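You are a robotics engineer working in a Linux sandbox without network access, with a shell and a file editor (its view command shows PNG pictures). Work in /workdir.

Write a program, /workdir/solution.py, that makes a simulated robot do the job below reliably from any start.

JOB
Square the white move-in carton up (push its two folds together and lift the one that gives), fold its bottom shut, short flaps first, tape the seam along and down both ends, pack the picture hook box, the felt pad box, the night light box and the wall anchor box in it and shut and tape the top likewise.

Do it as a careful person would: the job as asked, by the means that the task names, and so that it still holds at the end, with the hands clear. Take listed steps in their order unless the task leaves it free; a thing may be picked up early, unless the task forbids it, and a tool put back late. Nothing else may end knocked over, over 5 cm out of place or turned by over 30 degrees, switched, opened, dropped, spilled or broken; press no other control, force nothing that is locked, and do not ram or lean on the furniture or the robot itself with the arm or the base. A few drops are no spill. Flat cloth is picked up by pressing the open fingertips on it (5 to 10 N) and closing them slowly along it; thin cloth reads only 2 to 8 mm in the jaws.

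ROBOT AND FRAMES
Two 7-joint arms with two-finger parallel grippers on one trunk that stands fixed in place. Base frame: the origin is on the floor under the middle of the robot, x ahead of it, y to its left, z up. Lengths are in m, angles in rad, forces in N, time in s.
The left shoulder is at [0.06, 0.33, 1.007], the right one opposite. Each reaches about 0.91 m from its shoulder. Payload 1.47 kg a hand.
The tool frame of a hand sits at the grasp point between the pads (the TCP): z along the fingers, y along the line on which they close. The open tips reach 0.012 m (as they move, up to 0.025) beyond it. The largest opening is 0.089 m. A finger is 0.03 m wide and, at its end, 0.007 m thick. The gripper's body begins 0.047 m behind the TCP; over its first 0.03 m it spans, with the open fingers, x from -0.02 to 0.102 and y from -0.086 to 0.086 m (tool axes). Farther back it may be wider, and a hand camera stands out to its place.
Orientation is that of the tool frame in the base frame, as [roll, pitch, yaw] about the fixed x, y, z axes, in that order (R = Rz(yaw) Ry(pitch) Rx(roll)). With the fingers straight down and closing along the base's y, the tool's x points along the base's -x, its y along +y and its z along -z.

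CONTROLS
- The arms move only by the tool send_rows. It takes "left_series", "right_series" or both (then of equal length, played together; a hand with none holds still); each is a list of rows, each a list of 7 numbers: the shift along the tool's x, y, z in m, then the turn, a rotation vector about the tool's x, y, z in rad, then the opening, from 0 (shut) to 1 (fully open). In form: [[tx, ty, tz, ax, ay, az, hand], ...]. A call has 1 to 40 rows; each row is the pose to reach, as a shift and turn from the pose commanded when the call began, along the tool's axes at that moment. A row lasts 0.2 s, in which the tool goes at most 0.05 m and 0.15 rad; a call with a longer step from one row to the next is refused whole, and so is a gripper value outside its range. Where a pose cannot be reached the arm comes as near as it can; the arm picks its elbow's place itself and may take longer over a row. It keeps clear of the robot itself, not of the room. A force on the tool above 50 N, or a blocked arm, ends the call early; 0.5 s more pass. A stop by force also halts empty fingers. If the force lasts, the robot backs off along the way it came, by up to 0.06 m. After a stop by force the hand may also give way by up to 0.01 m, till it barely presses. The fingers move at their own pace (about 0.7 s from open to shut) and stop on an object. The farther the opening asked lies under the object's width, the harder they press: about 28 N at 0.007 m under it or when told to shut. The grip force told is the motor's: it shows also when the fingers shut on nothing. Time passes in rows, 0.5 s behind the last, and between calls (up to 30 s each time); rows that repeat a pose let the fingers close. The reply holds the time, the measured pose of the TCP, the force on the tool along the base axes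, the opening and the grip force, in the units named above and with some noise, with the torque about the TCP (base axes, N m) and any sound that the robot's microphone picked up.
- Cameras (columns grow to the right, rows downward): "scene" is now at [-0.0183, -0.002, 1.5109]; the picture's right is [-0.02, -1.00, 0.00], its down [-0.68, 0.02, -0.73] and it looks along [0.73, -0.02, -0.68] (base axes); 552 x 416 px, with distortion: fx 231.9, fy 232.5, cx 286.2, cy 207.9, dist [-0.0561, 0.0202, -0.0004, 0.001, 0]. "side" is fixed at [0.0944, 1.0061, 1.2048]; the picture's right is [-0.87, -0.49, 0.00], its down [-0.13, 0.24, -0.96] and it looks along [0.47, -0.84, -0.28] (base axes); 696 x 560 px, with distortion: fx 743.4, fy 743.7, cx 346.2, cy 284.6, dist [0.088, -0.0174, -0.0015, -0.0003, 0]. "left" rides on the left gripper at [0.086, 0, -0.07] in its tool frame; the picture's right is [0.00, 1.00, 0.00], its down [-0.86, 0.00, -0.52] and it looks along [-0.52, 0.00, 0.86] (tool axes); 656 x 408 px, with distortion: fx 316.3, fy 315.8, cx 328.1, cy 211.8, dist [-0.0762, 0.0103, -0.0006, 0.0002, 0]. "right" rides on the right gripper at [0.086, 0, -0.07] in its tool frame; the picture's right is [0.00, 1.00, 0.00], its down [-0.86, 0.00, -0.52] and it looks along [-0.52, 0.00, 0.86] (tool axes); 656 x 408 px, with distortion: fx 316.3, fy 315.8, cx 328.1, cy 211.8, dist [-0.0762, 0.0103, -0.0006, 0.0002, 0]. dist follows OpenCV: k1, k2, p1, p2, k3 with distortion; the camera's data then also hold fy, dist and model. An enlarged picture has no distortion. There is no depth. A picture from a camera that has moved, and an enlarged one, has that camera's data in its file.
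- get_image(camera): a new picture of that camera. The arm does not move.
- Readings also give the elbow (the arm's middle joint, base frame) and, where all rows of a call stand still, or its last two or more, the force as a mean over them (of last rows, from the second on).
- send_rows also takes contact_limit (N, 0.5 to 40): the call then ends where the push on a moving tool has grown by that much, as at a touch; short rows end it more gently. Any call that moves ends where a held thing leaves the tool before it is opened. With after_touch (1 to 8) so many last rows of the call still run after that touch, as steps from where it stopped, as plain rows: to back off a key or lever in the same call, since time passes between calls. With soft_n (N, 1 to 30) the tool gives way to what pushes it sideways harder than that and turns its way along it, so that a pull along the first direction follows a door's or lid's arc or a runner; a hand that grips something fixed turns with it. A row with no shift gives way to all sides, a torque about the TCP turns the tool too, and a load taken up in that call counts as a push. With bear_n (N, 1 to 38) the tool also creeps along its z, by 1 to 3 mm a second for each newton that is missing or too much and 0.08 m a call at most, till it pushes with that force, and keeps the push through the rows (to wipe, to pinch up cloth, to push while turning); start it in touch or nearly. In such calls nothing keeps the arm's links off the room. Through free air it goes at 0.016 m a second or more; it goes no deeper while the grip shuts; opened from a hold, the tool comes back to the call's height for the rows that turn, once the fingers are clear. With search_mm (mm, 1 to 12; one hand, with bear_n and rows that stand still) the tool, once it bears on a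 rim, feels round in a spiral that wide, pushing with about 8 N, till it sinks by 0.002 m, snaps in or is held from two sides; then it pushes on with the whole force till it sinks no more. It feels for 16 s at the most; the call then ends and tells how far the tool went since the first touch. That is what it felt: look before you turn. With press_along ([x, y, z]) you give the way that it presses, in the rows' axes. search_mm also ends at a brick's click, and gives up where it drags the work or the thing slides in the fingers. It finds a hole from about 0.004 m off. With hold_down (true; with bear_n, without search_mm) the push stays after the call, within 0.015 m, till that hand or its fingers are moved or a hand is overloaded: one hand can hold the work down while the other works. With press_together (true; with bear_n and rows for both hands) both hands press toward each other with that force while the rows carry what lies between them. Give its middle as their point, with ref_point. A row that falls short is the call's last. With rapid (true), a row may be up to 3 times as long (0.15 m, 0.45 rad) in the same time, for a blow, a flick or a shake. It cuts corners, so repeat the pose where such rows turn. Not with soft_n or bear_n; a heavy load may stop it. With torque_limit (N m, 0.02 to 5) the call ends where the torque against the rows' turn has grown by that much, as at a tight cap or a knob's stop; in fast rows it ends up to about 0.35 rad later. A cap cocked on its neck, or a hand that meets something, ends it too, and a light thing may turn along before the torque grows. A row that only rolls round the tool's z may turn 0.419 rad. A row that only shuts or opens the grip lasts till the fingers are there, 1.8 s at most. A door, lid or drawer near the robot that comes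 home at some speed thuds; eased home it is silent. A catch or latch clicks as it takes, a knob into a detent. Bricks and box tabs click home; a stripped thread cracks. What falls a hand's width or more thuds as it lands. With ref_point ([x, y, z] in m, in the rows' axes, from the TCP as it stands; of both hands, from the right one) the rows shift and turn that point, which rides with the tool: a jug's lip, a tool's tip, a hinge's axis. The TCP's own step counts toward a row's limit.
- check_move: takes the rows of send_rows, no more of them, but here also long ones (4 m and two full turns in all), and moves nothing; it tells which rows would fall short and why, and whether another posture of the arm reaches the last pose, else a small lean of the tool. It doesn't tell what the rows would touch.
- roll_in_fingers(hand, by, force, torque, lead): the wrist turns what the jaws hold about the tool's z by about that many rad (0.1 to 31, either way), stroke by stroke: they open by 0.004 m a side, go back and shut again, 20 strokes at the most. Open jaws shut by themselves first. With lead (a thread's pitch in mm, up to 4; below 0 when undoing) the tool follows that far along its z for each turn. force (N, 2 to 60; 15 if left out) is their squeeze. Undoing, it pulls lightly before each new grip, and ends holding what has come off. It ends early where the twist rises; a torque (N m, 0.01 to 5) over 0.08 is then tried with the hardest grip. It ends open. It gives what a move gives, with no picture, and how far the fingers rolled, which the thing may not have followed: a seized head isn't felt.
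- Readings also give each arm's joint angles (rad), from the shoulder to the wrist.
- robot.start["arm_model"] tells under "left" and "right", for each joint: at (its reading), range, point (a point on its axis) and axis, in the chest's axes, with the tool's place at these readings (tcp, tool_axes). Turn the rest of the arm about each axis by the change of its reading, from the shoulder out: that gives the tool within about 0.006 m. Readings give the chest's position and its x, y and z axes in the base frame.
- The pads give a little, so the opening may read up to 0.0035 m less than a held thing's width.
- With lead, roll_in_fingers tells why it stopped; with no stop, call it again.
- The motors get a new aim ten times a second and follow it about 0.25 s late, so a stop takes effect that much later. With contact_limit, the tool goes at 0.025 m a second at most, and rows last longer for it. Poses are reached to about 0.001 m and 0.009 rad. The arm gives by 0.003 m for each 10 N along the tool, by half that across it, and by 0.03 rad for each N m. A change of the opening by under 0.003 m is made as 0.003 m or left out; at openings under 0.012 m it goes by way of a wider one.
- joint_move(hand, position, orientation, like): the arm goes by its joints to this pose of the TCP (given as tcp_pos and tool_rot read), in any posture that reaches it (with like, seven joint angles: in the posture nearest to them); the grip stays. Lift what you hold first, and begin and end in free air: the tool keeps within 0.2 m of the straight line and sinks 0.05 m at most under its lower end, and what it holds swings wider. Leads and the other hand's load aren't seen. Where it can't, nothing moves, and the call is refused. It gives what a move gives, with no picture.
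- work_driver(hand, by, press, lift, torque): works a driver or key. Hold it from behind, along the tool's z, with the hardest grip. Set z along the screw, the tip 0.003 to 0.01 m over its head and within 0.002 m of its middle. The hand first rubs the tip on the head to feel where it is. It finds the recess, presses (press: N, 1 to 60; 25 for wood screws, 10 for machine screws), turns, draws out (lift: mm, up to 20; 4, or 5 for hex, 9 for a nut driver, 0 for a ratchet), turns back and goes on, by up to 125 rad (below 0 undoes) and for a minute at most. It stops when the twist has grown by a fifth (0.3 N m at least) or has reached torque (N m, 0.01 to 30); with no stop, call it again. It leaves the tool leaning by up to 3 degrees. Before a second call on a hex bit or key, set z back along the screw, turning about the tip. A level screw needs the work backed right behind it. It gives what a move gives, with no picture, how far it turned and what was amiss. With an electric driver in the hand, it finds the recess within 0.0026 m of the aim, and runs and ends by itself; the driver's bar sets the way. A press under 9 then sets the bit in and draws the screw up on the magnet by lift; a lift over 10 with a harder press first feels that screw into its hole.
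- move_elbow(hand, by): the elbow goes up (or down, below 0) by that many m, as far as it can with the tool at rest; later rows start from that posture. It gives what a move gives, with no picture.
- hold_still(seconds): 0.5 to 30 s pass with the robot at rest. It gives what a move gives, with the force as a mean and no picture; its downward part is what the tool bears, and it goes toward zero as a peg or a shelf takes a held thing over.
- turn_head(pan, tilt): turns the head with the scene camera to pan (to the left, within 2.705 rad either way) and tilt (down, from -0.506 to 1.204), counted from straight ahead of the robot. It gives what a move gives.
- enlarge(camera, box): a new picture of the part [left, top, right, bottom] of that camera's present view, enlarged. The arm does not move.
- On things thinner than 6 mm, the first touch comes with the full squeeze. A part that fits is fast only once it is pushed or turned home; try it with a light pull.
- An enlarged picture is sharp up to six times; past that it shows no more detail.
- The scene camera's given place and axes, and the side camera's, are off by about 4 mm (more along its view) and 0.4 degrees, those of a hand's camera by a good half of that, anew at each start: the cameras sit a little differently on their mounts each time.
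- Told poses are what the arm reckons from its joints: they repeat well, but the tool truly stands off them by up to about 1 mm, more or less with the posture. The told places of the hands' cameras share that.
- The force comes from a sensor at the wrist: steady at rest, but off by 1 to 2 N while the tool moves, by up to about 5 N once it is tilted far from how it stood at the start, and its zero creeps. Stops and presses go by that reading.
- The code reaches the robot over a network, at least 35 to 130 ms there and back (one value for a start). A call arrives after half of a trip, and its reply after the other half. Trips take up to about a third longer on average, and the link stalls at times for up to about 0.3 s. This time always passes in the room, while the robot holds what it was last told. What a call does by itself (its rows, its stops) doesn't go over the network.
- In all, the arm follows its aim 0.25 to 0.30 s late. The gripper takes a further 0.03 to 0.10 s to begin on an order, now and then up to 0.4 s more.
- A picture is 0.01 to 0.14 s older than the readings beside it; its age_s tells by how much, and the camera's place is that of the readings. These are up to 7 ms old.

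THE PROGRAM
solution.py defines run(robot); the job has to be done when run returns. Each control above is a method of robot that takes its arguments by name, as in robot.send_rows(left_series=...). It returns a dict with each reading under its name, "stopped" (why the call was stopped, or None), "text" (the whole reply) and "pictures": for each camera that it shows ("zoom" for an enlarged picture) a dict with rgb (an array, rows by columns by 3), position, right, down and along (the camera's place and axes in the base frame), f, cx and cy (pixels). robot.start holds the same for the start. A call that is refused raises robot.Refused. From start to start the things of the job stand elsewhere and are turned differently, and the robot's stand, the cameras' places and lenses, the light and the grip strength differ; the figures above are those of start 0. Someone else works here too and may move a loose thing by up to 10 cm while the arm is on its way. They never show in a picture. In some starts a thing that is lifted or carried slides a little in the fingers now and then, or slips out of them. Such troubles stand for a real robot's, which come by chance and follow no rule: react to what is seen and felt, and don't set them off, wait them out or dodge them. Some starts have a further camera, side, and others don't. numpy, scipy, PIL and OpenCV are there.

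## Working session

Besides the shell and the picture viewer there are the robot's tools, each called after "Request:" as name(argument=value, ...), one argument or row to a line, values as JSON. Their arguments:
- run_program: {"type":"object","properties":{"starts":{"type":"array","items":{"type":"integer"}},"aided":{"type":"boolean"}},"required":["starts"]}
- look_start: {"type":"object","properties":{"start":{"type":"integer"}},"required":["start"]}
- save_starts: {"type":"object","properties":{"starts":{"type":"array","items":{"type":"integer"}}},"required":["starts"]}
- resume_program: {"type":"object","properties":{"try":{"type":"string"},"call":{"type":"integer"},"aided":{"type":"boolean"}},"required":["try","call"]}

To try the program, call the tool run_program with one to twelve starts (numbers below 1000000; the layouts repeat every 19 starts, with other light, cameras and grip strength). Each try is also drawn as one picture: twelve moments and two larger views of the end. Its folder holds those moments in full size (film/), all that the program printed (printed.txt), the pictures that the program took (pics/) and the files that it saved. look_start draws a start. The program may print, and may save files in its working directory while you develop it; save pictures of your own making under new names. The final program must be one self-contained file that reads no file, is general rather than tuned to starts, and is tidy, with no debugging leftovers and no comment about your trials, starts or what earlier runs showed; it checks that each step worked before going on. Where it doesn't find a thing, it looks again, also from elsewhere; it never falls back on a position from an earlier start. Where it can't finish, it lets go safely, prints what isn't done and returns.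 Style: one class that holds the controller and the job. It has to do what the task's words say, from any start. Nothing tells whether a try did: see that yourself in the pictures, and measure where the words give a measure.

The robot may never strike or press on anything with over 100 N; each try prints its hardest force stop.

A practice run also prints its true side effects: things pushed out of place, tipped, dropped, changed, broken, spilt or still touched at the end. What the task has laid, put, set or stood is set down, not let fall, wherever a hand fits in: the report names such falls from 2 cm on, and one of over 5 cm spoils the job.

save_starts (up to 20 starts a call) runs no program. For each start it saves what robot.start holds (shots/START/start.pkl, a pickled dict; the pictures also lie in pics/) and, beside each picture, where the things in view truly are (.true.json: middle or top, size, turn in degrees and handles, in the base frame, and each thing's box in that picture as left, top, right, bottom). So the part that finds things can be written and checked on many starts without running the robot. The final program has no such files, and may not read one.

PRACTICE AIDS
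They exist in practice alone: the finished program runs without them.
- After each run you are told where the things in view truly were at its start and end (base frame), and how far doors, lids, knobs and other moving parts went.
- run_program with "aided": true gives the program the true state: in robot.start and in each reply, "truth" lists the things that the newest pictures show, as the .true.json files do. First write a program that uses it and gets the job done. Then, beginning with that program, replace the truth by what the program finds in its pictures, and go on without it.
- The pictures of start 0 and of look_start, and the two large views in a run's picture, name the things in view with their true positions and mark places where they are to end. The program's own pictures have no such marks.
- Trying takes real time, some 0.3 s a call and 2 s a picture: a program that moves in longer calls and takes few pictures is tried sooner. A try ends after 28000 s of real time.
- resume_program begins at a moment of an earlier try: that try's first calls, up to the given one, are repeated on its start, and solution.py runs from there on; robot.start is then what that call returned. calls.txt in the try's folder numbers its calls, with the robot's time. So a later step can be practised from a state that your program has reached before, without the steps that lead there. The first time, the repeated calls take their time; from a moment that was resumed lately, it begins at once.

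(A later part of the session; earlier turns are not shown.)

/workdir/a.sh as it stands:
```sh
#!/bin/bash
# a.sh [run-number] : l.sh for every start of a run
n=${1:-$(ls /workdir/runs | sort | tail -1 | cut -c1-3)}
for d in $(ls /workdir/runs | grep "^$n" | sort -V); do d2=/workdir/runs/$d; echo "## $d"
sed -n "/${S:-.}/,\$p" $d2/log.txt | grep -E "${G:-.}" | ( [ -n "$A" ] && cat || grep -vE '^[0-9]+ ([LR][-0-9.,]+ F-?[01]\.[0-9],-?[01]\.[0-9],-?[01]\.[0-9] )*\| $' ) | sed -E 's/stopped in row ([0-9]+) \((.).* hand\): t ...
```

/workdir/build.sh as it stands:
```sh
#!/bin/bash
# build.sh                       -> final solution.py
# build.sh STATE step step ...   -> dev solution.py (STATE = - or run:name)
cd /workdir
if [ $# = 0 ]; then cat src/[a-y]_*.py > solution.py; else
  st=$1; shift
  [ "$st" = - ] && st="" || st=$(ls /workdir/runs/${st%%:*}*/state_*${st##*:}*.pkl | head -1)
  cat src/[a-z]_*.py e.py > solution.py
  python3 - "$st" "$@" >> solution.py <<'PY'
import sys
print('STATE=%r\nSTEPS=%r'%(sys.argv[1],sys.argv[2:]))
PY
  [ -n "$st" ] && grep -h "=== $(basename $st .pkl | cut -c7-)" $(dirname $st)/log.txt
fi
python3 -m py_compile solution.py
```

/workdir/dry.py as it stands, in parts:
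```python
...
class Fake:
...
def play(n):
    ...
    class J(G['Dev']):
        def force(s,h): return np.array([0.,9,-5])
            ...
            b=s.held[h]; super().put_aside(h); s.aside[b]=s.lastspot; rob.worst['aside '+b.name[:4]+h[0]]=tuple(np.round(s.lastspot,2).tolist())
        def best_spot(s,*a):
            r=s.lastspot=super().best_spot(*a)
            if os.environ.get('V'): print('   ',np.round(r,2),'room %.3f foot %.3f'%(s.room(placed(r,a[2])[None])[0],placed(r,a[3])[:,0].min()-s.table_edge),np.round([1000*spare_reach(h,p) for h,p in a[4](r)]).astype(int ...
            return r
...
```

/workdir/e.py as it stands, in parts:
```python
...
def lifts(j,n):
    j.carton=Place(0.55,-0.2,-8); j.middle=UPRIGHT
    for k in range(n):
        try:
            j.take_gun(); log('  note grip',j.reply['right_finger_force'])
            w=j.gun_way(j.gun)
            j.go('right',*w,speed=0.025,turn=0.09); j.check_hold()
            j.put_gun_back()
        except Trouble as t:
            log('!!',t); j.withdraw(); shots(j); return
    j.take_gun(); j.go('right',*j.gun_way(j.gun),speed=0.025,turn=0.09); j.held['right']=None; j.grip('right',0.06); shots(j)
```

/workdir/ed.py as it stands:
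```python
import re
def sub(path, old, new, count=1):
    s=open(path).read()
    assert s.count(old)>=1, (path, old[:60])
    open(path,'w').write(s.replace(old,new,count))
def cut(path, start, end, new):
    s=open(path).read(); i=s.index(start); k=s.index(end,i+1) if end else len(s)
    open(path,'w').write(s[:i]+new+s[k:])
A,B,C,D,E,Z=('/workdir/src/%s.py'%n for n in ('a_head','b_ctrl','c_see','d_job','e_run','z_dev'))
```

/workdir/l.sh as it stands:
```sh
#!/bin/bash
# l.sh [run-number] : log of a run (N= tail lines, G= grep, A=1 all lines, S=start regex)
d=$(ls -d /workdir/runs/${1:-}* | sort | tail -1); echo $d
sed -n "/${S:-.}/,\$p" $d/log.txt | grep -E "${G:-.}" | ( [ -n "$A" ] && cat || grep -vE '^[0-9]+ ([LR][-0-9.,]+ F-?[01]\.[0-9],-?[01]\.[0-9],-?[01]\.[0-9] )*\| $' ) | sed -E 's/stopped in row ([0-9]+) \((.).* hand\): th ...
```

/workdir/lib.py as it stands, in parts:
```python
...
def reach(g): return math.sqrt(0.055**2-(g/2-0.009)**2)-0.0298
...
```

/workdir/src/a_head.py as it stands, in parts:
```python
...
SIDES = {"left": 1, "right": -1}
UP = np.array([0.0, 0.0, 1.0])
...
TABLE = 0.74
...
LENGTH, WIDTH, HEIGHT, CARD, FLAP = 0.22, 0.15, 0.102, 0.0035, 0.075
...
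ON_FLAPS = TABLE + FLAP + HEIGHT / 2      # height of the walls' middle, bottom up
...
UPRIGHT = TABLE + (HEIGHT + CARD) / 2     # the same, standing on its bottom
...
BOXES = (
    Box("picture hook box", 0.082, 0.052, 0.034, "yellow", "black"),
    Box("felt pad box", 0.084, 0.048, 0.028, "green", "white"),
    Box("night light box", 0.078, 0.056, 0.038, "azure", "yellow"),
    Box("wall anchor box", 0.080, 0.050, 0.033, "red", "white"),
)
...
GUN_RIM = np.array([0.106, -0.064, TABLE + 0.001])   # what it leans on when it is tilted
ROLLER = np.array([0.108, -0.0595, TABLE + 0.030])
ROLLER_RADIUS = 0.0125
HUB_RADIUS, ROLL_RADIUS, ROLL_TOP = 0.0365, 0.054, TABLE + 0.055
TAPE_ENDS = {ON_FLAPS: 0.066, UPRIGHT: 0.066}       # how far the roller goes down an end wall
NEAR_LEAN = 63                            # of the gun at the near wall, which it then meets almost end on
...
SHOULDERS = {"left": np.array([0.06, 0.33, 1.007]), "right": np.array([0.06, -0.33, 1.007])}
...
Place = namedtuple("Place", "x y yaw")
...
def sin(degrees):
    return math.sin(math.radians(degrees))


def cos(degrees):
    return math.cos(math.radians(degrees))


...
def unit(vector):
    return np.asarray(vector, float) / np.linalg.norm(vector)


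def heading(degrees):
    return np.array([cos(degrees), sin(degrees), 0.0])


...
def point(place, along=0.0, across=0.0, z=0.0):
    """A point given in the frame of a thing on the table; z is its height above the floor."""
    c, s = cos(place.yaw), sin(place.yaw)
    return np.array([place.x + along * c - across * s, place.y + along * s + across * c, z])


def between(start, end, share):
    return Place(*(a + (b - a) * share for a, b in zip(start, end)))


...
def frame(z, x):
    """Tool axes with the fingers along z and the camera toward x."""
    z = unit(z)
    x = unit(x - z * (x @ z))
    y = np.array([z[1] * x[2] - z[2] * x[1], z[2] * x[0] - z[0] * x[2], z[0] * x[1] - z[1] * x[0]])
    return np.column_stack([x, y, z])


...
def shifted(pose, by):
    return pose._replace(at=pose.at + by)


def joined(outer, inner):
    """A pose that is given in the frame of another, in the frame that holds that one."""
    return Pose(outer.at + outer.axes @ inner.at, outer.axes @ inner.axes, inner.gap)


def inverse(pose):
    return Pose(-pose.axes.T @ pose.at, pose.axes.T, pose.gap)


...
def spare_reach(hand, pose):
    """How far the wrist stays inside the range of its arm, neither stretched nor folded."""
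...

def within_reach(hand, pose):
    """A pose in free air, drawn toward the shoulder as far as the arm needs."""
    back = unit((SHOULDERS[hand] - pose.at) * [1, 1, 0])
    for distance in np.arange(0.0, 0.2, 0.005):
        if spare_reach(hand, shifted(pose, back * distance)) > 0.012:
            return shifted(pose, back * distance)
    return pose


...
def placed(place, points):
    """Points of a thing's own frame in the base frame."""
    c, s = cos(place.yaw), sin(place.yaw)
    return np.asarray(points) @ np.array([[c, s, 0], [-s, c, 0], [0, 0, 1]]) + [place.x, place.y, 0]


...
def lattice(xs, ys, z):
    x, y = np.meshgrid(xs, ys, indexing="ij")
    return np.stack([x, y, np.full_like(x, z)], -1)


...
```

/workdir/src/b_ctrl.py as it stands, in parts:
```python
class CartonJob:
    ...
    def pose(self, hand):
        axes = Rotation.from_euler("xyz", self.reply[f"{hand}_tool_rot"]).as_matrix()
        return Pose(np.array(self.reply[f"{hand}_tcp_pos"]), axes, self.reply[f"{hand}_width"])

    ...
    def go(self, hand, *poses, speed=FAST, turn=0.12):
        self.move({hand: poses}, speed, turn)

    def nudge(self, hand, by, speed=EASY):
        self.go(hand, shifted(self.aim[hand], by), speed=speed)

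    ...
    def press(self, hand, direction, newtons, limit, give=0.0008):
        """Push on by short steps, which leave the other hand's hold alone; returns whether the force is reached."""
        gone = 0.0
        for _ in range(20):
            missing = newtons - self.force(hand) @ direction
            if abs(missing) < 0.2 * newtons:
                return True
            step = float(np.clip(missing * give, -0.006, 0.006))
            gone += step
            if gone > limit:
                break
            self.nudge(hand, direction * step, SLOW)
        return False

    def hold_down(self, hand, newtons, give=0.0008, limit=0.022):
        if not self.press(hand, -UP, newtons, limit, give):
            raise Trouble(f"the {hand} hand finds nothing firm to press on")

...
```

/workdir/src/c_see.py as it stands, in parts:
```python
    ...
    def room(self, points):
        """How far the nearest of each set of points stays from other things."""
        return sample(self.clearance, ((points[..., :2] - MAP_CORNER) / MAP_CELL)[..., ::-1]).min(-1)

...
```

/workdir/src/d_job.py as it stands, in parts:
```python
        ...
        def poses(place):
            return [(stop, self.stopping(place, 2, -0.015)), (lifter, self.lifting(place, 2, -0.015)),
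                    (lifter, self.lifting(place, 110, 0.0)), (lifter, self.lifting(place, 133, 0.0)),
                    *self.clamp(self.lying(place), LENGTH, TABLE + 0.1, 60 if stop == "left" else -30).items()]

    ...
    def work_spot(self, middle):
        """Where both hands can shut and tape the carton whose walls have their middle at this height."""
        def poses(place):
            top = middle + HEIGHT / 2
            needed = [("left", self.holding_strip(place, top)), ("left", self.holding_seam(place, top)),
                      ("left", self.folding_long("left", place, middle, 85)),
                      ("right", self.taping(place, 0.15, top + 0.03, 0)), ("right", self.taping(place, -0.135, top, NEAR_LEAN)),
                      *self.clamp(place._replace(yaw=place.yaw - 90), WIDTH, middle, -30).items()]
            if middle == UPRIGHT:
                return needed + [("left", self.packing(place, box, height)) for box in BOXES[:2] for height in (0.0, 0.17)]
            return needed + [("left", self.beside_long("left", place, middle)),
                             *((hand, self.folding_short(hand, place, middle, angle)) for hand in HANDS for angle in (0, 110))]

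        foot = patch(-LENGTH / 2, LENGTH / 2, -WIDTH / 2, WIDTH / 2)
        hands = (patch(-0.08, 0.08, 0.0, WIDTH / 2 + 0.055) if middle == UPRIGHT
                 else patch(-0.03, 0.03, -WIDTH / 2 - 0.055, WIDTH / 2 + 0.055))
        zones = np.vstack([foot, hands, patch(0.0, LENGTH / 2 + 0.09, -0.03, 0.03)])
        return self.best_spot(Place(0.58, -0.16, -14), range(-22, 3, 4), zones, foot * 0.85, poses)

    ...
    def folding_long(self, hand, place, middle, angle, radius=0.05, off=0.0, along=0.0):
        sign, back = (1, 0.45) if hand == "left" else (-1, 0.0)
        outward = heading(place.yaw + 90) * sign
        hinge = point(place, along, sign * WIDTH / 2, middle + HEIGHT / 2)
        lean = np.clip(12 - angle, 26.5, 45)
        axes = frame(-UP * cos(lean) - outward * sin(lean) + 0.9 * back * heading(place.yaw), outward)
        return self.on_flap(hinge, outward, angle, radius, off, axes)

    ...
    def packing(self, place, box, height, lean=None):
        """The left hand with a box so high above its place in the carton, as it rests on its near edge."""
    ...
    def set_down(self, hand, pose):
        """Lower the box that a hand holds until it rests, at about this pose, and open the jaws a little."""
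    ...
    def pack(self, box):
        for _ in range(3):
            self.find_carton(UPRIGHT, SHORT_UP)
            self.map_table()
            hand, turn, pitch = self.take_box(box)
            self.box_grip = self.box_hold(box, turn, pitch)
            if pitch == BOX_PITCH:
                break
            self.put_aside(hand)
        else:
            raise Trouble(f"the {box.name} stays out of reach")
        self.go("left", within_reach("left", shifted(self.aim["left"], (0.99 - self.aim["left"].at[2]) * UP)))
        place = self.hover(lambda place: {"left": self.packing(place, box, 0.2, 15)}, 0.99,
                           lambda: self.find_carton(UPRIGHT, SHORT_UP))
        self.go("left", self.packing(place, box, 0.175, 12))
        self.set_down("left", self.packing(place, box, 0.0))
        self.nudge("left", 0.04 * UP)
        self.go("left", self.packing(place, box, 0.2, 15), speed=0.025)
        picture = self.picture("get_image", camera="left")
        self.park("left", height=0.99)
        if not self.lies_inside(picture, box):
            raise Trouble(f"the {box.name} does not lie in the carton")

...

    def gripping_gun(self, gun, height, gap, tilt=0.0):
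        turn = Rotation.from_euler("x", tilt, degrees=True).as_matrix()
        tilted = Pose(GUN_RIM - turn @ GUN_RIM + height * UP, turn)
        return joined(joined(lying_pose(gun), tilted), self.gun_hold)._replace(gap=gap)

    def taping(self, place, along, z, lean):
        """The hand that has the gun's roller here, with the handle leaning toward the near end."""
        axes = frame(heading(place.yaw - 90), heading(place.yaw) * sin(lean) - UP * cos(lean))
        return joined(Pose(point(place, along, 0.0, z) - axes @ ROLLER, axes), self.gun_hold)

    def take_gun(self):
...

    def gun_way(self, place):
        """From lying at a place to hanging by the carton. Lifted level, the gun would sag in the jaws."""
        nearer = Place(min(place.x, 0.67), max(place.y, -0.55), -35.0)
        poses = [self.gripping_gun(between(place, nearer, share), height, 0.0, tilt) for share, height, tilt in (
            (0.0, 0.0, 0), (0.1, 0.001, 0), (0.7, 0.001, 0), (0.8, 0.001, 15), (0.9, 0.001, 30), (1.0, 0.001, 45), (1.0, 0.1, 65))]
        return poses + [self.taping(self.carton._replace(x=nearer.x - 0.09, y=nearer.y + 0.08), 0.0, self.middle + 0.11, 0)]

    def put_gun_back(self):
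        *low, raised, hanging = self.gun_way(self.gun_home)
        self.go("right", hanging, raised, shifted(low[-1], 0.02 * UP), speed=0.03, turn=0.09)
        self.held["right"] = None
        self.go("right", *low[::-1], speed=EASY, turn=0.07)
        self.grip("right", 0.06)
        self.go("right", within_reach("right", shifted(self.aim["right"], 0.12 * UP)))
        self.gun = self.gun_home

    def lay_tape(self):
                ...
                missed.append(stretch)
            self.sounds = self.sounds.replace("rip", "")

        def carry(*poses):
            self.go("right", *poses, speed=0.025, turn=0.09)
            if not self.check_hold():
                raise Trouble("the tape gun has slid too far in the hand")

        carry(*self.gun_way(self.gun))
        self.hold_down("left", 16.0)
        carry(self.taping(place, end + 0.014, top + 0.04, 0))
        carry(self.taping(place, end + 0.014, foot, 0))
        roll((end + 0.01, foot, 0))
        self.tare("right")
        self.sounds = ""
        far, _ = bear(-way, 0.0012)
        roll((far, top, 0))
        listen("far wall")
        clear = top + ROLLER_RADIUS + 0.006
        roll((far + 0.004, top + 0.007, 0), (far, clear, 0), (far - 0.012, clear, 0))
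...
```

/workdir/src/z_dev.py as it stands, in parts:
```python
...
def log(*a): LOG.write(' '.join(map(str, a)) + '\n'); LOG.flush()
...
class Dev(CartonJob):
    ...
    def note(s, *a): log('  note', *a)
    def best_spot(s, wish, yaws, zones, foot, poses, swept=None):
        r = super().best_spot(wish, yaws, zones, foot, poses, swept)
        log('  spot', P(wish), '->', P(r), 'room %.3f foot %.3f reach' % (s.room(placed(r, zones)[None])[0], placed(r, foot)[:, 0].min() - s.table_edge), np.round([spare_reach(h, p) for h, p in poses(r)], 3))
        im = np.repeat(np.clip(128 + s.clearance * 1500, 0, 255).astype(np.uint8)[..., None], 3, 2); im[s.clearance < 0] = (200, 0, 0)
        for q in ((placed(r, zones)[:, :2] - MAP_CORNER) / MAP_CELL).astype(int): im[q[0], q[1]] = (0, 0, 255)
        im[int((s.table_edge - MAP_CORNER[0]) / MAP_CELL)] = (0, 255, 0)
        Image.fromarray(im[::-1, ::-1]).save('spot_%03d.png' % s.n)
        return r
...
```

View /workdir/v/a.png

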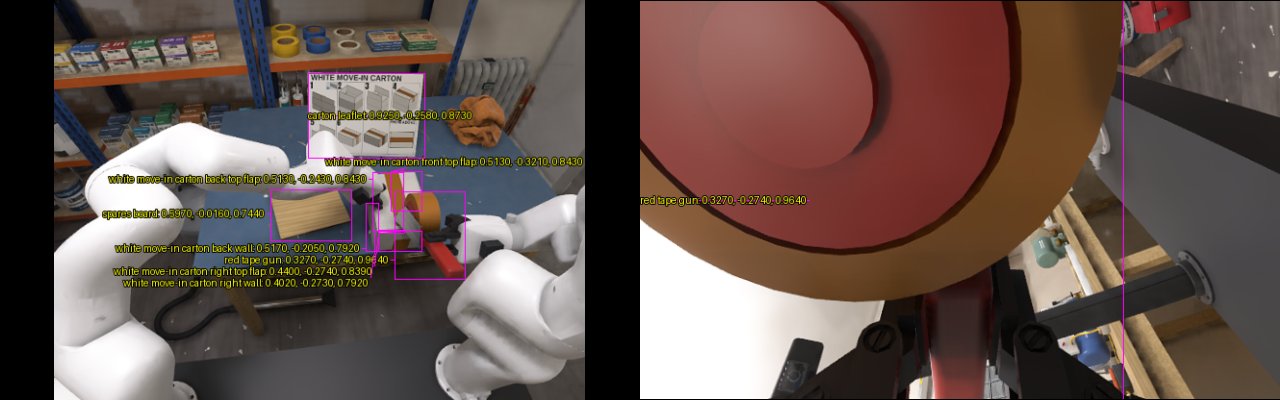

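```bash
cd /workdir; cp -r src src_077; python3 - <<'EOF'
from ed import *
sub(A,"TAPE_ENDS = {ON_FLAPS: 0.066, UPRIGHT: 0.066}       # how far the roller goes down an end wall","TAPE_ENDS = {ON_FLAPS: 0.066, UPRIGHT: 0.050}        # how far the roller goes down an end wall")
sub(A,"ROLLER = np.array(","GUN_BUTT = np.array([-0.1885, -0.0255, TABLE + 0.029])\nROLLER = np.array(")
sub(B,"""        gone = 0.0
        for _ in range(20):
            missing = newtons - self.force(hand) @ direction
            if abs(missing) < 0.2 * newtons:
                return True
            step =""","""        gone = step = 0.0
        for _ in range(20):
            missing = newtons - self.force(hand) @ direction
            if abs(missing) < 0.2 * newtons:
                return True
            if missing * step < 0:
                give /= 2
            step =""")
cut(C,"    def best_spot(",None,'''    def best_spot(self, wish, yaws, zones, foot, poses, swept=None, butt=None):
        """The place near wish with room in its zones, the table under its foot and its poses in reach.

        The points of swept need room on the way there, and the point butt keeps off the right shoulder.
        """
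        grid = lattice(wish.x % 0.01 + np.arange(0.42, 0.76, 0.01), wish.y + np.arange(-0.25, 0.25, 0.01), 0.0)
        grid, best = grid.reshape(-1, 3), (-np.inf, wish)
        for yaw in yaws:
            origin = Place(0.0, 0.0, yaw)
            margins = [self.room(grid[:, None] + placed(origin, zones)),
                       grid[:, 0] + placed(origin, foot)[:, 0].min() - self.table_edge]
            margins += [spare_reach(hand, shifted(pose, grid)) for hand, pose in poses(origin)]
            for share in (0.25, 0.5, 0.75) if swept is not None else ():
                passing = grid[:, None] * share + placed(between(wish, origin, share), swept)
                margins.append(self.room(passing) + 0.012)
            if butt is not None:
                margins.append(np.linalg.norm(grid + placed(origin, butt) - SHOULDERS["right"], axis=1) - 0.17)
            score = (np.minimum(np.min(margins, axis=0), 0.015) * 30 + np.minimum(margins, 0.03).sum(0)
                     - np.linalg.norm(grid - point(wish), axis=1) - 0.002 * abs(yaw - wish.yaw))
            if score.max() > best[0]:
                best = (score.max(), Place(*grid[score.argmax(), :2], yaw))
        return best[1]
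''')
sub(Z,"""poses, swept=None):
        r = super().best_spot(wish, yaws, zones, foot, poses, swept)""","""poses, swept=None, butt=None):
        r = super().best_spot(wish, yaws, zones, foot, poses, swept, butt)
        if butt is not None: log('  note butt %.3f' % np.linalg.norm(placed(r, butt) - SHOULDERS['right']))""")
sub(D,"""                return needed + [("left", self.packing(place, box, height)) for box in BOXES[:2] for height in (0.0, 0.17)]""",
"""                return needed + [("left", self.packing(place, box, *step)) for box in BOXES[:2] for step in ((0.0,), (0.175, 12))]""")
sub(D,"""        return self.best_spot(Place(0.58, -0.16, -14), range(-22, 3, 4), zones, foot * 0.85, poses)""",
"""        gun = joined(self.taping(Place(0.0, 0.0, 0.0), -0.135, middle + HEIGHT / 2, NEAR_LEAN), inverse(self.gun_hold))
        return self.best_spot(Place(0.58, -0.16, -14), range(-22, 3, 4), zones, foot * 0.85, poses,
                              butt=gun.at + gun.axes @ GUN_BUTT)""")
sub(D,"""        sign, back = (1, 0.45) if hand == "left" else (-1, 0.0)
        outward = heading(place.yaw + 90) * sign
        hinge = point(place, along, sign * WIDTH / 2, middle + HEIGHT / 2)
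        lean = np.clip(12 - angle, 26.5, 45)
        axes = frame(-UP * cos(lean) - outward * sin(lean) + 0.9 * back * heading(place.yaw), outward)""",
"""        lean, back = (26.5, 0.4) if hand == "left" else (np.clip(12 - angle, 26.5, 45), 0.0)
        outward = heading(place.yaw + 90) * SIDES[hand]
        hinge = point(place, along, SIDES[hand] * WIDTH / 2, middle + HEIGHT / 2)
        axes = frame(-UP * cos(lean) - outward * sin(lean) + back * heading(place.yaw), outward)""")
sub(D,"""    def gripping_gun(self, gun, height, gap, tilt=0.0):
        turn = Rotation.from_euler("x", tilt, degrees=True).as_matrix()""","""    def gripping_gun(self, gun, height, gap, tilt=0.0, pitch=0.0):
        turn = Rotation.from_euler("xy", [tilt, pitch], degrees=True).as_matrix()""")
cut(D,"    def gun_way(","        self.held[\"right\"] = None\n        self.go(\"right\", *low",'''    def gun_way(self, place, height):
        """The gun's way on the table from a place, and on through the air till it hangs beside the carton's far end.

        It is tilted on the table first: lifted level, it would sag in the jaws.
        """
        nearer = Place(min(place.x, 0.67), max(place.y, -0.55), -35.0)
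        beside = Place(*point(self.carton, 0.145 - GUN_RIM[0], -0.1 - GUN_RIM[1])[:2], self.carton.yaw)
        low = [self.gripping_gun(between(place, nearer, share), 0.001 * (share > 0), 0.0, tilt)
               for share, tilt in ((0.0, 0), (0.1, 0), (0.7, 0), (0.8, 15), (0.9, 30), (1.0, 45))]
        high = [self.gripping_gun(between(nearer, beside, share), height * min(1.0, 3 * share), 0.0,
                                  min(90, 45 + 75 * share), 90 * share) for share in np.linspace(0, 1, 7)[1:]]
        return low, high

    def put_gun_back(self):
        low, high = self.gun_way(self.gun_home, self.middle + 0.11 - TABLE)
        self.go("right", *high[::-1], shifted(low[-1], 0.02 * UP), speed=0.03, turn=0.09)
''')
sub(D,"""        carry(*self.gun_way(self.gun))
        self.hold_down("left", 16.0)
        carry(self.taping(place, end + 0.014, top + 0.04, 0))
""","""        low, high = self.gun_way(self.gun, 0.055)
        carry(*low, *high)
        self.hold_down("left", 16.0)
""")
s=open('e.py').read()
s=s.replace("w=j.gun_way(j.gun)\n","w=sum(j.gun_way(j.gun,0.055),[])\n").replace("j.go('right',*j.gun_way(j.gun),speed","j.go('right',*sum(j.gun_way(j.gun,0.055),[]),speed")
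open('e.py','w').write(s)
s=open('dry.py').read()
s=s.replace("def best_spot(s,*a):\n            r=s.lastspot=super().best_spot(*a)","def best_spot(s,*a,**k):\n            r=s.lastspot=super().best_spot(*a,**k)\n            if k: rob.worst['b%d'%(k['butt'][2]>1.03)]=round(float(np.linalg.norm(placed(r,k['butt'])-SHOULDERS['right'])),2)")
open('dry.py','w').write(s)
EOF
./build.sh - 0: ; python3 -W ignore dry.py 2>&1 | cut -c1-240
```

```text
0 325 b1=0.34 sw=(0.62,-0.15,-14.0) b0=0.33 tu=(0.62,-0.15,-14.0)
1 322 b1=0.24 sw=(0.57,-0.16,-2.0) put_gun_back.r=(-0.014,1.17) b0=0.22 tu=(0.57,-0.16,-2.0)
2 319 b1=0.26 sw=(0.58,-0.17,-6.0) put_gun_back.r=(-0.003,1.17) b0=0.25 tu=(0.58,-0.16,-6.0)
3 339 b1=0.27 sw=(0.6,-0.19,-10.0) put_gun_back.r=(-0.006,1.17) b0=0.24 tu=(0.59,-0.18,-6.0) aside walll=(0.58,0.28,-20.0)
4 322 b1=0.26 sw=(0.58,-0.17,-6.0) put_gun_back.r=(-0.003,1.17) b0=0.25 tu=(0.58,-0.16,-6.0)
5 341 b1=0.39 sw=(0.64,-0.13,-18.0) b0=0.37 tu=(0.64,-0.12,-14.0) aside nighl=(0.62,0.26,-20.0) aside walll=(0.62,0.26,-20.0)
6 315 b1=0.26 stand_up.l=(-0.0,0.92) sw=(0.58,-0.17,-6.0) put_gun_back.r=(-0.003,1.17) b0=0.25 tu=(0.58,-0.16,-6.0)
7 323 b1=0.26 sw=(0.58,-0.17,-6.0) put_gun_back.r=(-0.003,1.17) b0=0.25 tu=(0.58,-0.16,-6.0)
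8 329 b1=0.38 sw=(0.63,-0.14,-18.0) b0=0.35 tu=(0.63,-0.14,-14.0)
9 327 b1=0.21 sw=(0.56,-0.22,-6.0) put_gun_back.r=(-0.005,1.17) b0=0.2 tu=(0.57,-0.22,-6.0)
10 326 b1=0.26 sw=(0.58,-0.17,-6.0) put_gun_back.r=(-0.003,1.17) b0=0.25 tu=(0.58,-0.16,-6.0)
11 332 b1=0.23 sw=(0.58,-0.27,-14.0) put_gun_back.r=(-0.002,1.17) b0=0.18 tu=(0.54,-0.28,-14.0) pack.l=(-0.003,1.03) set_down.l=(-0.0,0.81)
12 324 b1=0.26 sw=(0.58,-0.17,-6.0) put_gun_back.r=(-0.003,1.17) b0=0.25 tu=(0.58,-0.16,-6.0)
13 330 b1=0.25 sw=(0.59,-0.22,-10.0) put_gun_back.r=(-0.009,1.17) b0=0.21 tu=(0.58,-0.21,-6.0) carry.r=(-0.002,0.98)
14 331 b1=0.2 sw=(0.55,-0.19,-2.0) put_gun_back.r=(-0.006,1.17) b0=0.22 tu=(0.58,-0.2,-6.0)
15 326 b1=0.39 sw=(0.62,-0.15,-22.0) b0=0.38 tu=(0.62,-0.16,-22.0)
16 313 b1=0.41 sw=(0.65,-0.11,-18.0) b0=0.37 tu=(0.64,-0.12,-14.0)
17 325 b1=0.26 sw=(0.58,-0.17,-6.0) put_gun_back.r=(-0.003,1.17) b0=0.25 tu=(0.58,-0.16,-6.0)
18 326 b1=0.35 sw=(0.63,-0.17,-18.0) b0=0.33 tu=(0.63,-0.16,-14.0)
```

```bash
cd /workdir; python3 - <<'EOF'
from ed import *
sub(D,"""    def gun_way(self, place, height):
        \"\"\"The gun's way on the table from a place, and on through the air till it hangs beside the carton's far end.""","""    def gun_way(self, place, along, height):
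        \"\"\"The gun's way on the table from a place, and on through the air till it hangs beside the carton.""")
sub(D,"point(self.carton, 0.145 - GUN_RIM[0]","point(self.carton, along - GUN_RIM[0]")
sub(D,"self.gun_way(self.gun_home, self.middle + 0.11 - TABLE)","self.gun_way(self.gun_home, 0.05, self.middle + 0.11 - TABLE)")
sub(D,"self.gun_way(self.gun, 0.055)","self.gun_way(self.gun, end + 0.02, 0.055)")
sub(A,'''def within_reach(hand, pose):
    """A pose in free air, drawn toward the shoulder as far as the arm needs."""
    back = unit((SHOULDERS[hand] - pose.at) * [1, 1, 0])
    for distance in np.arange(0.0, 0.2, 0.005):
        if spare_reach(hand, shifted(pose, back * distance)) > 0.012:''','''def within_reach(hand, pose, spare=0.012):
    """A pose in free air, drawn toward the shoulder as far as the arm needs."""
    back = unit((SHOULDERS[hand] - pose.at) * [1, 1, 0])
    for distance in np.arange(0.0, 0.2, 0.002):
        if spare_reach(hand, shifted(pose, back * distance)) > spare:''')
sub(D,"""        self.go("left", self.packing(place, box, 0.175, 12))
        self.set_down("left", self.packing(place, box, 0.0))
        self.nudge("left", 0.04 * UP)
        self.go("left", self.packing(place, box, 0.2, 15), speed=0.025)
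""","""        above, inside = (within_reach("left", self.packing(place, box, *step), 0.003) for step in ((0.175, 12), (0.0,)))
        self.go("left", above)
        self.set_down("left", inside)
        self.nudge("left", 0.04 * UP)
        self.go("left", above, within_reach("left", self.packing(place, box, 0.2, 15)), speed=0.025)
""")
s=open('e.py').read().replace("gun_way(j.gun,0.055)","gun_way(j.gun,0.145,0.055)").replace("Place(0.55,-0.2,-8)","Place(0.58,-0.2,-8)")
s=s[:s.index("    j.take_gun(); j.go('right',*sum")]
open('e.py','w').write(s)
EOF
./build.sh - 0: ; python3 -W ignore dry.py 2>&1 | grep -E "\.[lr]=" | cut -c1-200; ./build.sh - 0:1 'lifts(j,12)'
```

```text
6 315 b1=0.26 stand_up.l=(-0.0,0.92) sw=(0.58,-0.17,-6.0) b0=0.25 tu=(0.58,-0.16,-6.0)
13 330 b1=0.25 sw=(0.59,-0.22,-10.0) b0=0.21 tu=(0.58,-0.21,-6.0) carry.r=(-0.001,0.99)
```

Request:
run_program(
  starts=[4,0,5],
  aided=true,
)

```text
start 4: the program ran to its end; ended at 116 s after 55 calls; force stops 0; side effects: none; picture: runs/078_start4/film.png
truly, at the start (base frame, m): white move-in carton middle [0.628, -0.256, 0.742], turned -120.0 degrees; picture hook box middle [0.729, 0.182, 0.766], turned 109.0 degrees; white move-in carton inside top [0.59, -0.234, 0.818], turned -120.0 degrees; felt pad box middle [0.691, 0.292, 0.763], turned 109.0 degrees; night light box middle [0.635, 0.149, 0.768], turned 109.0 degrees; wall anchor box middle [0.596, 0.258, 0.765], turned 109.0 degrees; white move-in carton back bottom flap middle [0.476, -0.342, 0.751], turned to 0.0 degrees (shut 90.0, open 0.0); white move-in carton front bottom flap middle [0.552, -0.212, 0.742], turned to 0.0 degrees (shut 90.0, open 0.0); white move-in carton left bottom flap middle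 [0.573, -0.183, 0.748], turned to 0.0 degrees (shut 90.0, open 0.0); white move-in carton right bottom flap middle [0.462, -0.374, 0.744], turned to -0.0 degrees (shut 90.0, open 0.0); white move-in carton back wall middle [0.553, -0.386, 0.751], turned to 178.0 degrees (shut 90.0, open 0.0); white move-in carton left wall middle [0.646, -0.226, 0.748], turned to 2.0 degrees (shut 90.0, open 0.0); white move-in carton back top flap middle [0.63, -0.431, 0.751], turned to 0.0 degrees (shut 90.0, open 0.0)
truly, at the end (base frame, m): white move-in carton middle [0.646, -0.214, 0.742], turned -115.0 degrees; picture hook box middle [0.729, 0.182, 0.766], turned 109.0 degrees; white move-in carton inside top [0.605, -0.195, 0.818], turned -115.0 degrees; felt pad box middle [0.691, 0.292, 0.763], turned 109.0 degrees; night light box middle [0.635, 0.149, 0.768], turned 109.0 degrees; wall anchor box middle [0.596, 0.258, 0.765], turned 109.0 degrees; red tape gun middle [0.619, -0.538, 0.769], turned -38.0 degrees
truly, parts that move: white move-in carton back bottom flap turns from 90 (shut) to 0 (open) degrees: 0 at the start, 0 to 0.3 on the way, 0.3 at the end; white move-in carton front bottom flap turns from 90 (shut) to 0 (open) degrees: 0 at the start, 0 to 0.1 on the way, 0.1 at the end; white move-in carton left bottom flap turns from 90 (shut) to 0 (open) degrees: 0 at the start, 0 to 0.2 on the way, 0.2 at the end; white move-in carton right bottom flap turns from 90 (shut) to 0 (open) degrees: -0 at the start, -0 to 0.1 on the way, 0.1 at the end; white move-in carton back wall turns from 90 (shut) to 0 (open) degrees: 178 at the start, 178 to 178 on the way, 178 at the end; white move-in carton left wall turns from 90 (shut) to 0 (open) degrees: 2 at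 the start, 2 to 2 on the way, 2 at the end; white move-in carton back top flap turns from 90 (shut) to 0 (open) degrees: 0 at the start, 0 to 0.5 on the way, 0.5 at the end; white move-in carton front top flap turns from 90 (shut) to 0 (open) degrees: 0 at the start, 0 to 0 on the way, 0 at the end

start 0: the program ran to its end; ended at 451 s after 171 calls; force stops 0; side effects: none; picture: runs/078_start0/film.png
truly, at the start (base frame, m): white move-in carton middle [0.69, -0.23, 0.742], turned -90.0 degrees; picture hook box middle [0.805, 0.281, 0.766], turned -172.0 degrees; white move-in carton inside top [0.645, -0.23, 0.818], turned -90.0 degrees; felt pad box middle [0.69, 0.264, 0.763], turned -172.0 degrees; night light box middle [0.82, 0.182, 0.768], turned -172.0 degrees; wall anchor box middle [0.705, 0.165, 0.765], turned -172.0 degrees; white move-in carton left bottom flap middle [0.605, -0.195, 0.748], turned to 0.0 degrees (shut 90.0, open 0.0); white move-in carton front bottom flap middle [0.601, -0.23, 0.742], turned to 0.0 degrees (shut 90.0, open 0.0); white move-in carton back bottom flap middle [0.601, -0.38, 0.751], turned to 0.0 degrees (shut 90.0, open 0.0); white move-in carton right bottom flap middle [0.605, -0.415, 0.744], turned to -0.0 degrees (shut 90.0, open 0.0); white move-in carton left wall middle [0.69, -0.195, 0.748], turned to 2.0 degrees (shut 90.0, open 0.0); white move-in carton back wall middle [0.69, -0.38, 0.751], turned to 178.0 degrees (shut 90.0, open 0.0); white move-in carton left top flap middle [0.775, -0.195, 0.748], turned to 0.0 degrees (shut 90.0, open 0.0); white move-in carton front top flap middle [0.779, -0.23, 0.742], turned to 0.0 degrees (shut 90.0, open 0.0); white move-in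 carton back top flap middle [0.779, -0.38, 0.751], turned to 0.0 degrees (shut 90.0, open 0.0); spares board middle [0.755, 0.223, 0.744], turned -172.0 degrees
truly, at the end (base frame, m): white move-in carton middle [0.69, -0.23, 0.742], turned -90.0 degrees; picture hook box middle [0.805, 0.281, 0.766], turned -172.0 degrees; white move-in carton inside top [0.645, -0.23, 0.818], turned -90.0 degrees; felt pad box middle [0.69, 0.264, 0.763], turned -172.0 degrees; night light box middle [0.82, 0.182, 0.768], turned -172.0 degrees; wall anchor box middle [0.705, 0.165, 0.765], turned -172.0 degrees; red tape gun middle [0.724, -0.571, 0.769], turned 0.0 degrees; white move-in carton right wall middle [0.69, -0.415, 0.744], turned to 2.0 degrees (shut 90.0, open 0.0); white move-in carton right bottom flap middle [0.605, -0.415, 0.744], turned to -0.0 degrees (shut 90.0, open 0.0); white move-in carton back wall middle [0.69, -0.38, 0.751], turned to 178.0 degrees (shut 90.0, open 0.0); white move-in carton back bottom flap middle [0.601, -0.38, 0.751], turned to 0.0 degrees (shut 90.0, open 0.0); white move-in carton back top flap middle [0.779, -0.38, 0.751], turned to 0.0 degrees (shut 90.0, open 0.0); white move-in carton front bottom flap middle [0.601, -0.23, 0.742], turned to 0.0 degrees (shut 90.0, open 0.0); white move-in carton front top flap middle [0.779, -0.23, 0.742], turned to 0.0 degrees (shut 90.0, open 0.0); orange crew t-shirt middle [1.041, -0.712, 0.786], its own corners (two of the hem, then the upper outer ends) [[1.083, -0.613, 0.742], [1.065, -0.645, 0.741], [1.001, -0.615, 0.771], [1.015, -0.616, 0.744]], the middle of its top edge [1.02, -0.77, 0.819], 12% lying open; white move-in carton left wall middle [0.69, -0.195, 0.748], turned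 to 2.0 degrees (shut 90.0, open 0.0)
truly, parts that move: white move-in carton left bottom flap turns from 90 (shut) to 0 (open) degrees: 0 at the start, 0 to 0 on the way, 0 at the end; white move-in carton front bottom flap turns from 90 (shut) to 0 (open) degrees: 0 at the start, 0 to 0 on the way, 0 at the end; white move-in carton back bottom flap turns from 90 (shut) to 0 (open) degrees: 0 at the start, 0 to 0 on the way, 0 at the end; white move-in carton right bottom flap turns from 90 (shut) to 0 (open) degrees: -0 at the start, -0 to -0 on the way, -0 at the end; white move-in carton left wall turns from 90 (shut) to 0 (open) degrees: 2 at the start, 2 to 2 on the way, 2 at the end; white move-in carton back wall turns from 90 (shut) to 0 (open) degrees: 178 at the start, 178 to 178 on the way, 178 at the end; white move-in carton left top flap turns from 90 (shut) to 0 (open) degrees: 0 at the start, 0 to 0 on the way, 0 at the end; white move-in carton front top flap turns from 90 (shut) to 0 (open) degrees: 0 at the start, 0 to 0 on the way, 0 at the end

start 5: the program ran to its end; ended at 459 s after 170 calls; force stops 0; side effects: none; picture: runs/078_start5/film.png
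truly, at the start (base frame, m): picture hook box middle [0.794, 0.209, 0.766], turned -127.0 degrees; white move-in carton inside top [0.591, -0.152, 0.818], turned -87.0 degrees; felt pad box middle [0.724, 0.117, 0.763], turned -127.0 degrees; night light box middle [0.874, 0.149, 0.768], turned -127.0 degrees; wall anchor box middle [0.804, 0.056, 0.765], turned -127.0 degrees; white move-in carton back bottom flap middle [0.554, -0.304, 0.751], turned to 0.0 degrees (shut 90.0, open 0.0); white move-in carton right bottom flap middle [0.559, -0.339, 0.744], turned to -0.0 degrees (shut 90.0, open 0.0); white move-in carton front bottom flap middle [0.547, -0.154, 0.742], turned to 0.0 degrees (shut 90.0, open 0.0); white move-in carton left bottom flap middle [0.549, -0.119, 0.748], turned to 0.0 degrees (shut 90.0, open 0.0); white move-in carton back wall middle [0.643, -0.3, 0.751], turned to 178.0 degrees (shut 90.0, open 0.0); white move-in carton right wall middle [0.644, -0.335, 0.744], turned to 2.0 degrees (shut 90.0, open 0.0); white move-in carton left wall middle [0.634, -0.115, 0.748], turned to 2.0 degrees (shut 90.0, open 0.0)
truly, at the end (base frame, m): picture hook box middle [0.794, 0.209, 0.766], turned -127.0 degrees; white move-in carton inside top [0.591, -0.152, 0.818], turned -87.0 degrees; felt pad box middle [0.724, 0.117, 0.763], turned -127.0 degrees; night light box middle [0.874, 0.149, 0.768], turned -127.0 degrees; wall anchor box middle [0.804, 0.056, 0.765], turned -127.0 degrees; red tape gun middle [0.72, -0.622, 0.769], turned 1.0 degrees; white move-in carton right wall middle [0.644, -0.335, 0.744], turned to 2.0 degrees (shut 90.0, open 0.0); white move-in carton right top flap middle [0.729, -0.33, 0.744], turned to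 -0.0 degrees (shut 90.0, open 0.0); white move-in carton right bottom flap middle [0.559, -0.339, 0.744], turned to -0.0 degrees (shut 90.0, open 0.0); white move-in carton back wall middle [0.643, -0.3, 0.751], turned to 178.0 degrees (shut 90.0, open 0.0); white move-in carton back top flap middle [0.731, -0.295, 0.751], turned to 0.0 degrees (shut 90.0, open 0.0); white move-in carton back bottom flap middle [0.554, -0.304, 0.751], turned to 0.0 degrees (shut 90.0, open 0.0); orange crew t-shirt middle [1.041, -0.762, 0.786], its own corners (two of the hem, then the upper outer ends) [[1.083, -0.663, 0.742], [1.065, -0.695, 0.741], [1.001, -0.665, 0.771], [1.015, -0.666, 0.744]], the middle of its top edge [1.02, -0.82, 0.819], 12% lying open
truly, parts that move: white move-in carton back bottom flap turns from 90 (shut) to 0 (open) degrees: 0 at the start, 0 to 0 on the way, 0 at the end; white move-in carton right bottom flap turns from 90 (shut) to 0 (open) degrees: -0 at the start, -0 to -0 on the way, -0 at the end; white move-in carton front bottom flap turns from 90 (shut) to 0 (open) degrees: 0 at the start, 0 to 0 on the way, 0 at the end; white move-in carton left bottom flap turns from 90 (shut) to 0 (open) degrees: 0 at the start, 0 to 0 on the way, 0 at the end; white move-in carton back wall turns from 90 (shut) to 0 (open) degrees: 178 at the start, 178 to 178 on the way, 178 at the end; white move-in carton right wall turns from 90 (shut) to 0 (open) degrees: 2 at the start, 2 to 2 on the way, 2 at the end; white move-in carton left wall turns from 90 (shut) to 0 (open) degrees: 2 at the start, 2 to 2 on the way, 2 at the end; white move-in carton back top flap turns from 90 (shut) to 0 (open) degrees: 0 at the start, 0 to 0 on the way, 0 at the end
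```

```bash
cd /workdir; G='note|!!|thud|LEFT|left the tool|where|reach' W=200 ./a.sh 078 | sed -E 's/  note //; s/grip [0-9.]+//' | grep -v sight | tr '\n' ' ' | sed 's/## /\n## /g' | cut -c1-1500; grep -B3 -A6 "held thing left" runs/078_start4/log.txt | cut -c1-200
```

```text
## 078_start0  slip [-0.7 -0.4]  slip [-0.1 -1. ]  slip [-0.1 -1. ]  slip [ 3.  -0.5]  slip [-0.2 -0.4]  slip [ 0.7 -0.4]  slip [-0.8 -0.8]  slip [-0.7 -1.3]  slip [-0.9 -0.6]  slip [ 2.9 -0.7]  slip [-0.6 -0.7]  slip [-0.4 -1.3] 
## 078_start4  slip [-1.4 -0.4]  slip [ 3.3 -0.3]  47 R0.556,-0.545,0.820 F0.3,-0.5,0.2 LEFT-TOOL r | inhand=52,8,62/2 !! the tape gun has slipped out of the right hand   where lifts:1793 go:542 move:524 send:516 gun {'name': 'red tape gun', 'centre': [0.619, -0.538, 0.769], 'size': [0.307, 0.125, 0.058], 'yaw': -38.0, 'tilt': 0, 'foot_top_z': [0.74, 0.798], 'handles': [[0.535, -0.494, 0.769]]} 
## 078_start5  slip [-1.8  0.2]  slip [-0.6 -0.2]  slip [-0.9 -0. ]  slip [-1.3  0.1]  slip [-0.7 -1. ]  slip [-1.2 -0.6]  slip [-0.8  1.8]  slip [0.4 3.5]  slip [7.  1.3]  slip [-1.1 -0.3]  slip [-1.6 -0.2]  slip [2.  2.1] 
44 R0.571,-0.577,0.777 F0.5,-0.1,0.0 | 
45 R0.571,-0.577,0.777 F0.8,0.7,-0.8 w0.0220 | gun=0.619,-0.571,0.769/-14/0
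  note grip 27.9
47 R0.556,-0.545,0.820 F0.3,-0.5,0.2 stopped in row 16 (right hand): the held thing left the tool; the commanded pose is now the measured one | inhand=52,8,62/2
!! the tape gun has slipped out of the right hand
  where lifts:1793 go:542 move:524 send:516
=== trouble47 call 47 t=103 carton (0.5800,-0.2000,-8.0) L-0.6,-0.1,-0.1,1.8,-0.0,1.4,-0.8 R-1.0,0.6,0.3,1.8,0.8,1.1,-0.6
48 R0.556,-0.545,0.819 F0.4,-0.4,0.2 | gun=0.619,-0.538,0.769/-38/0
49 R0.555,-0.545,0.879 F0.2,-0.3,0.4 | 
50 R0.379,-0.640,1.080 F0.4,-0.4,0.2 | 
```

```bash
cd /workdir
./build.sh - 0:
```

```text
(no output)
```

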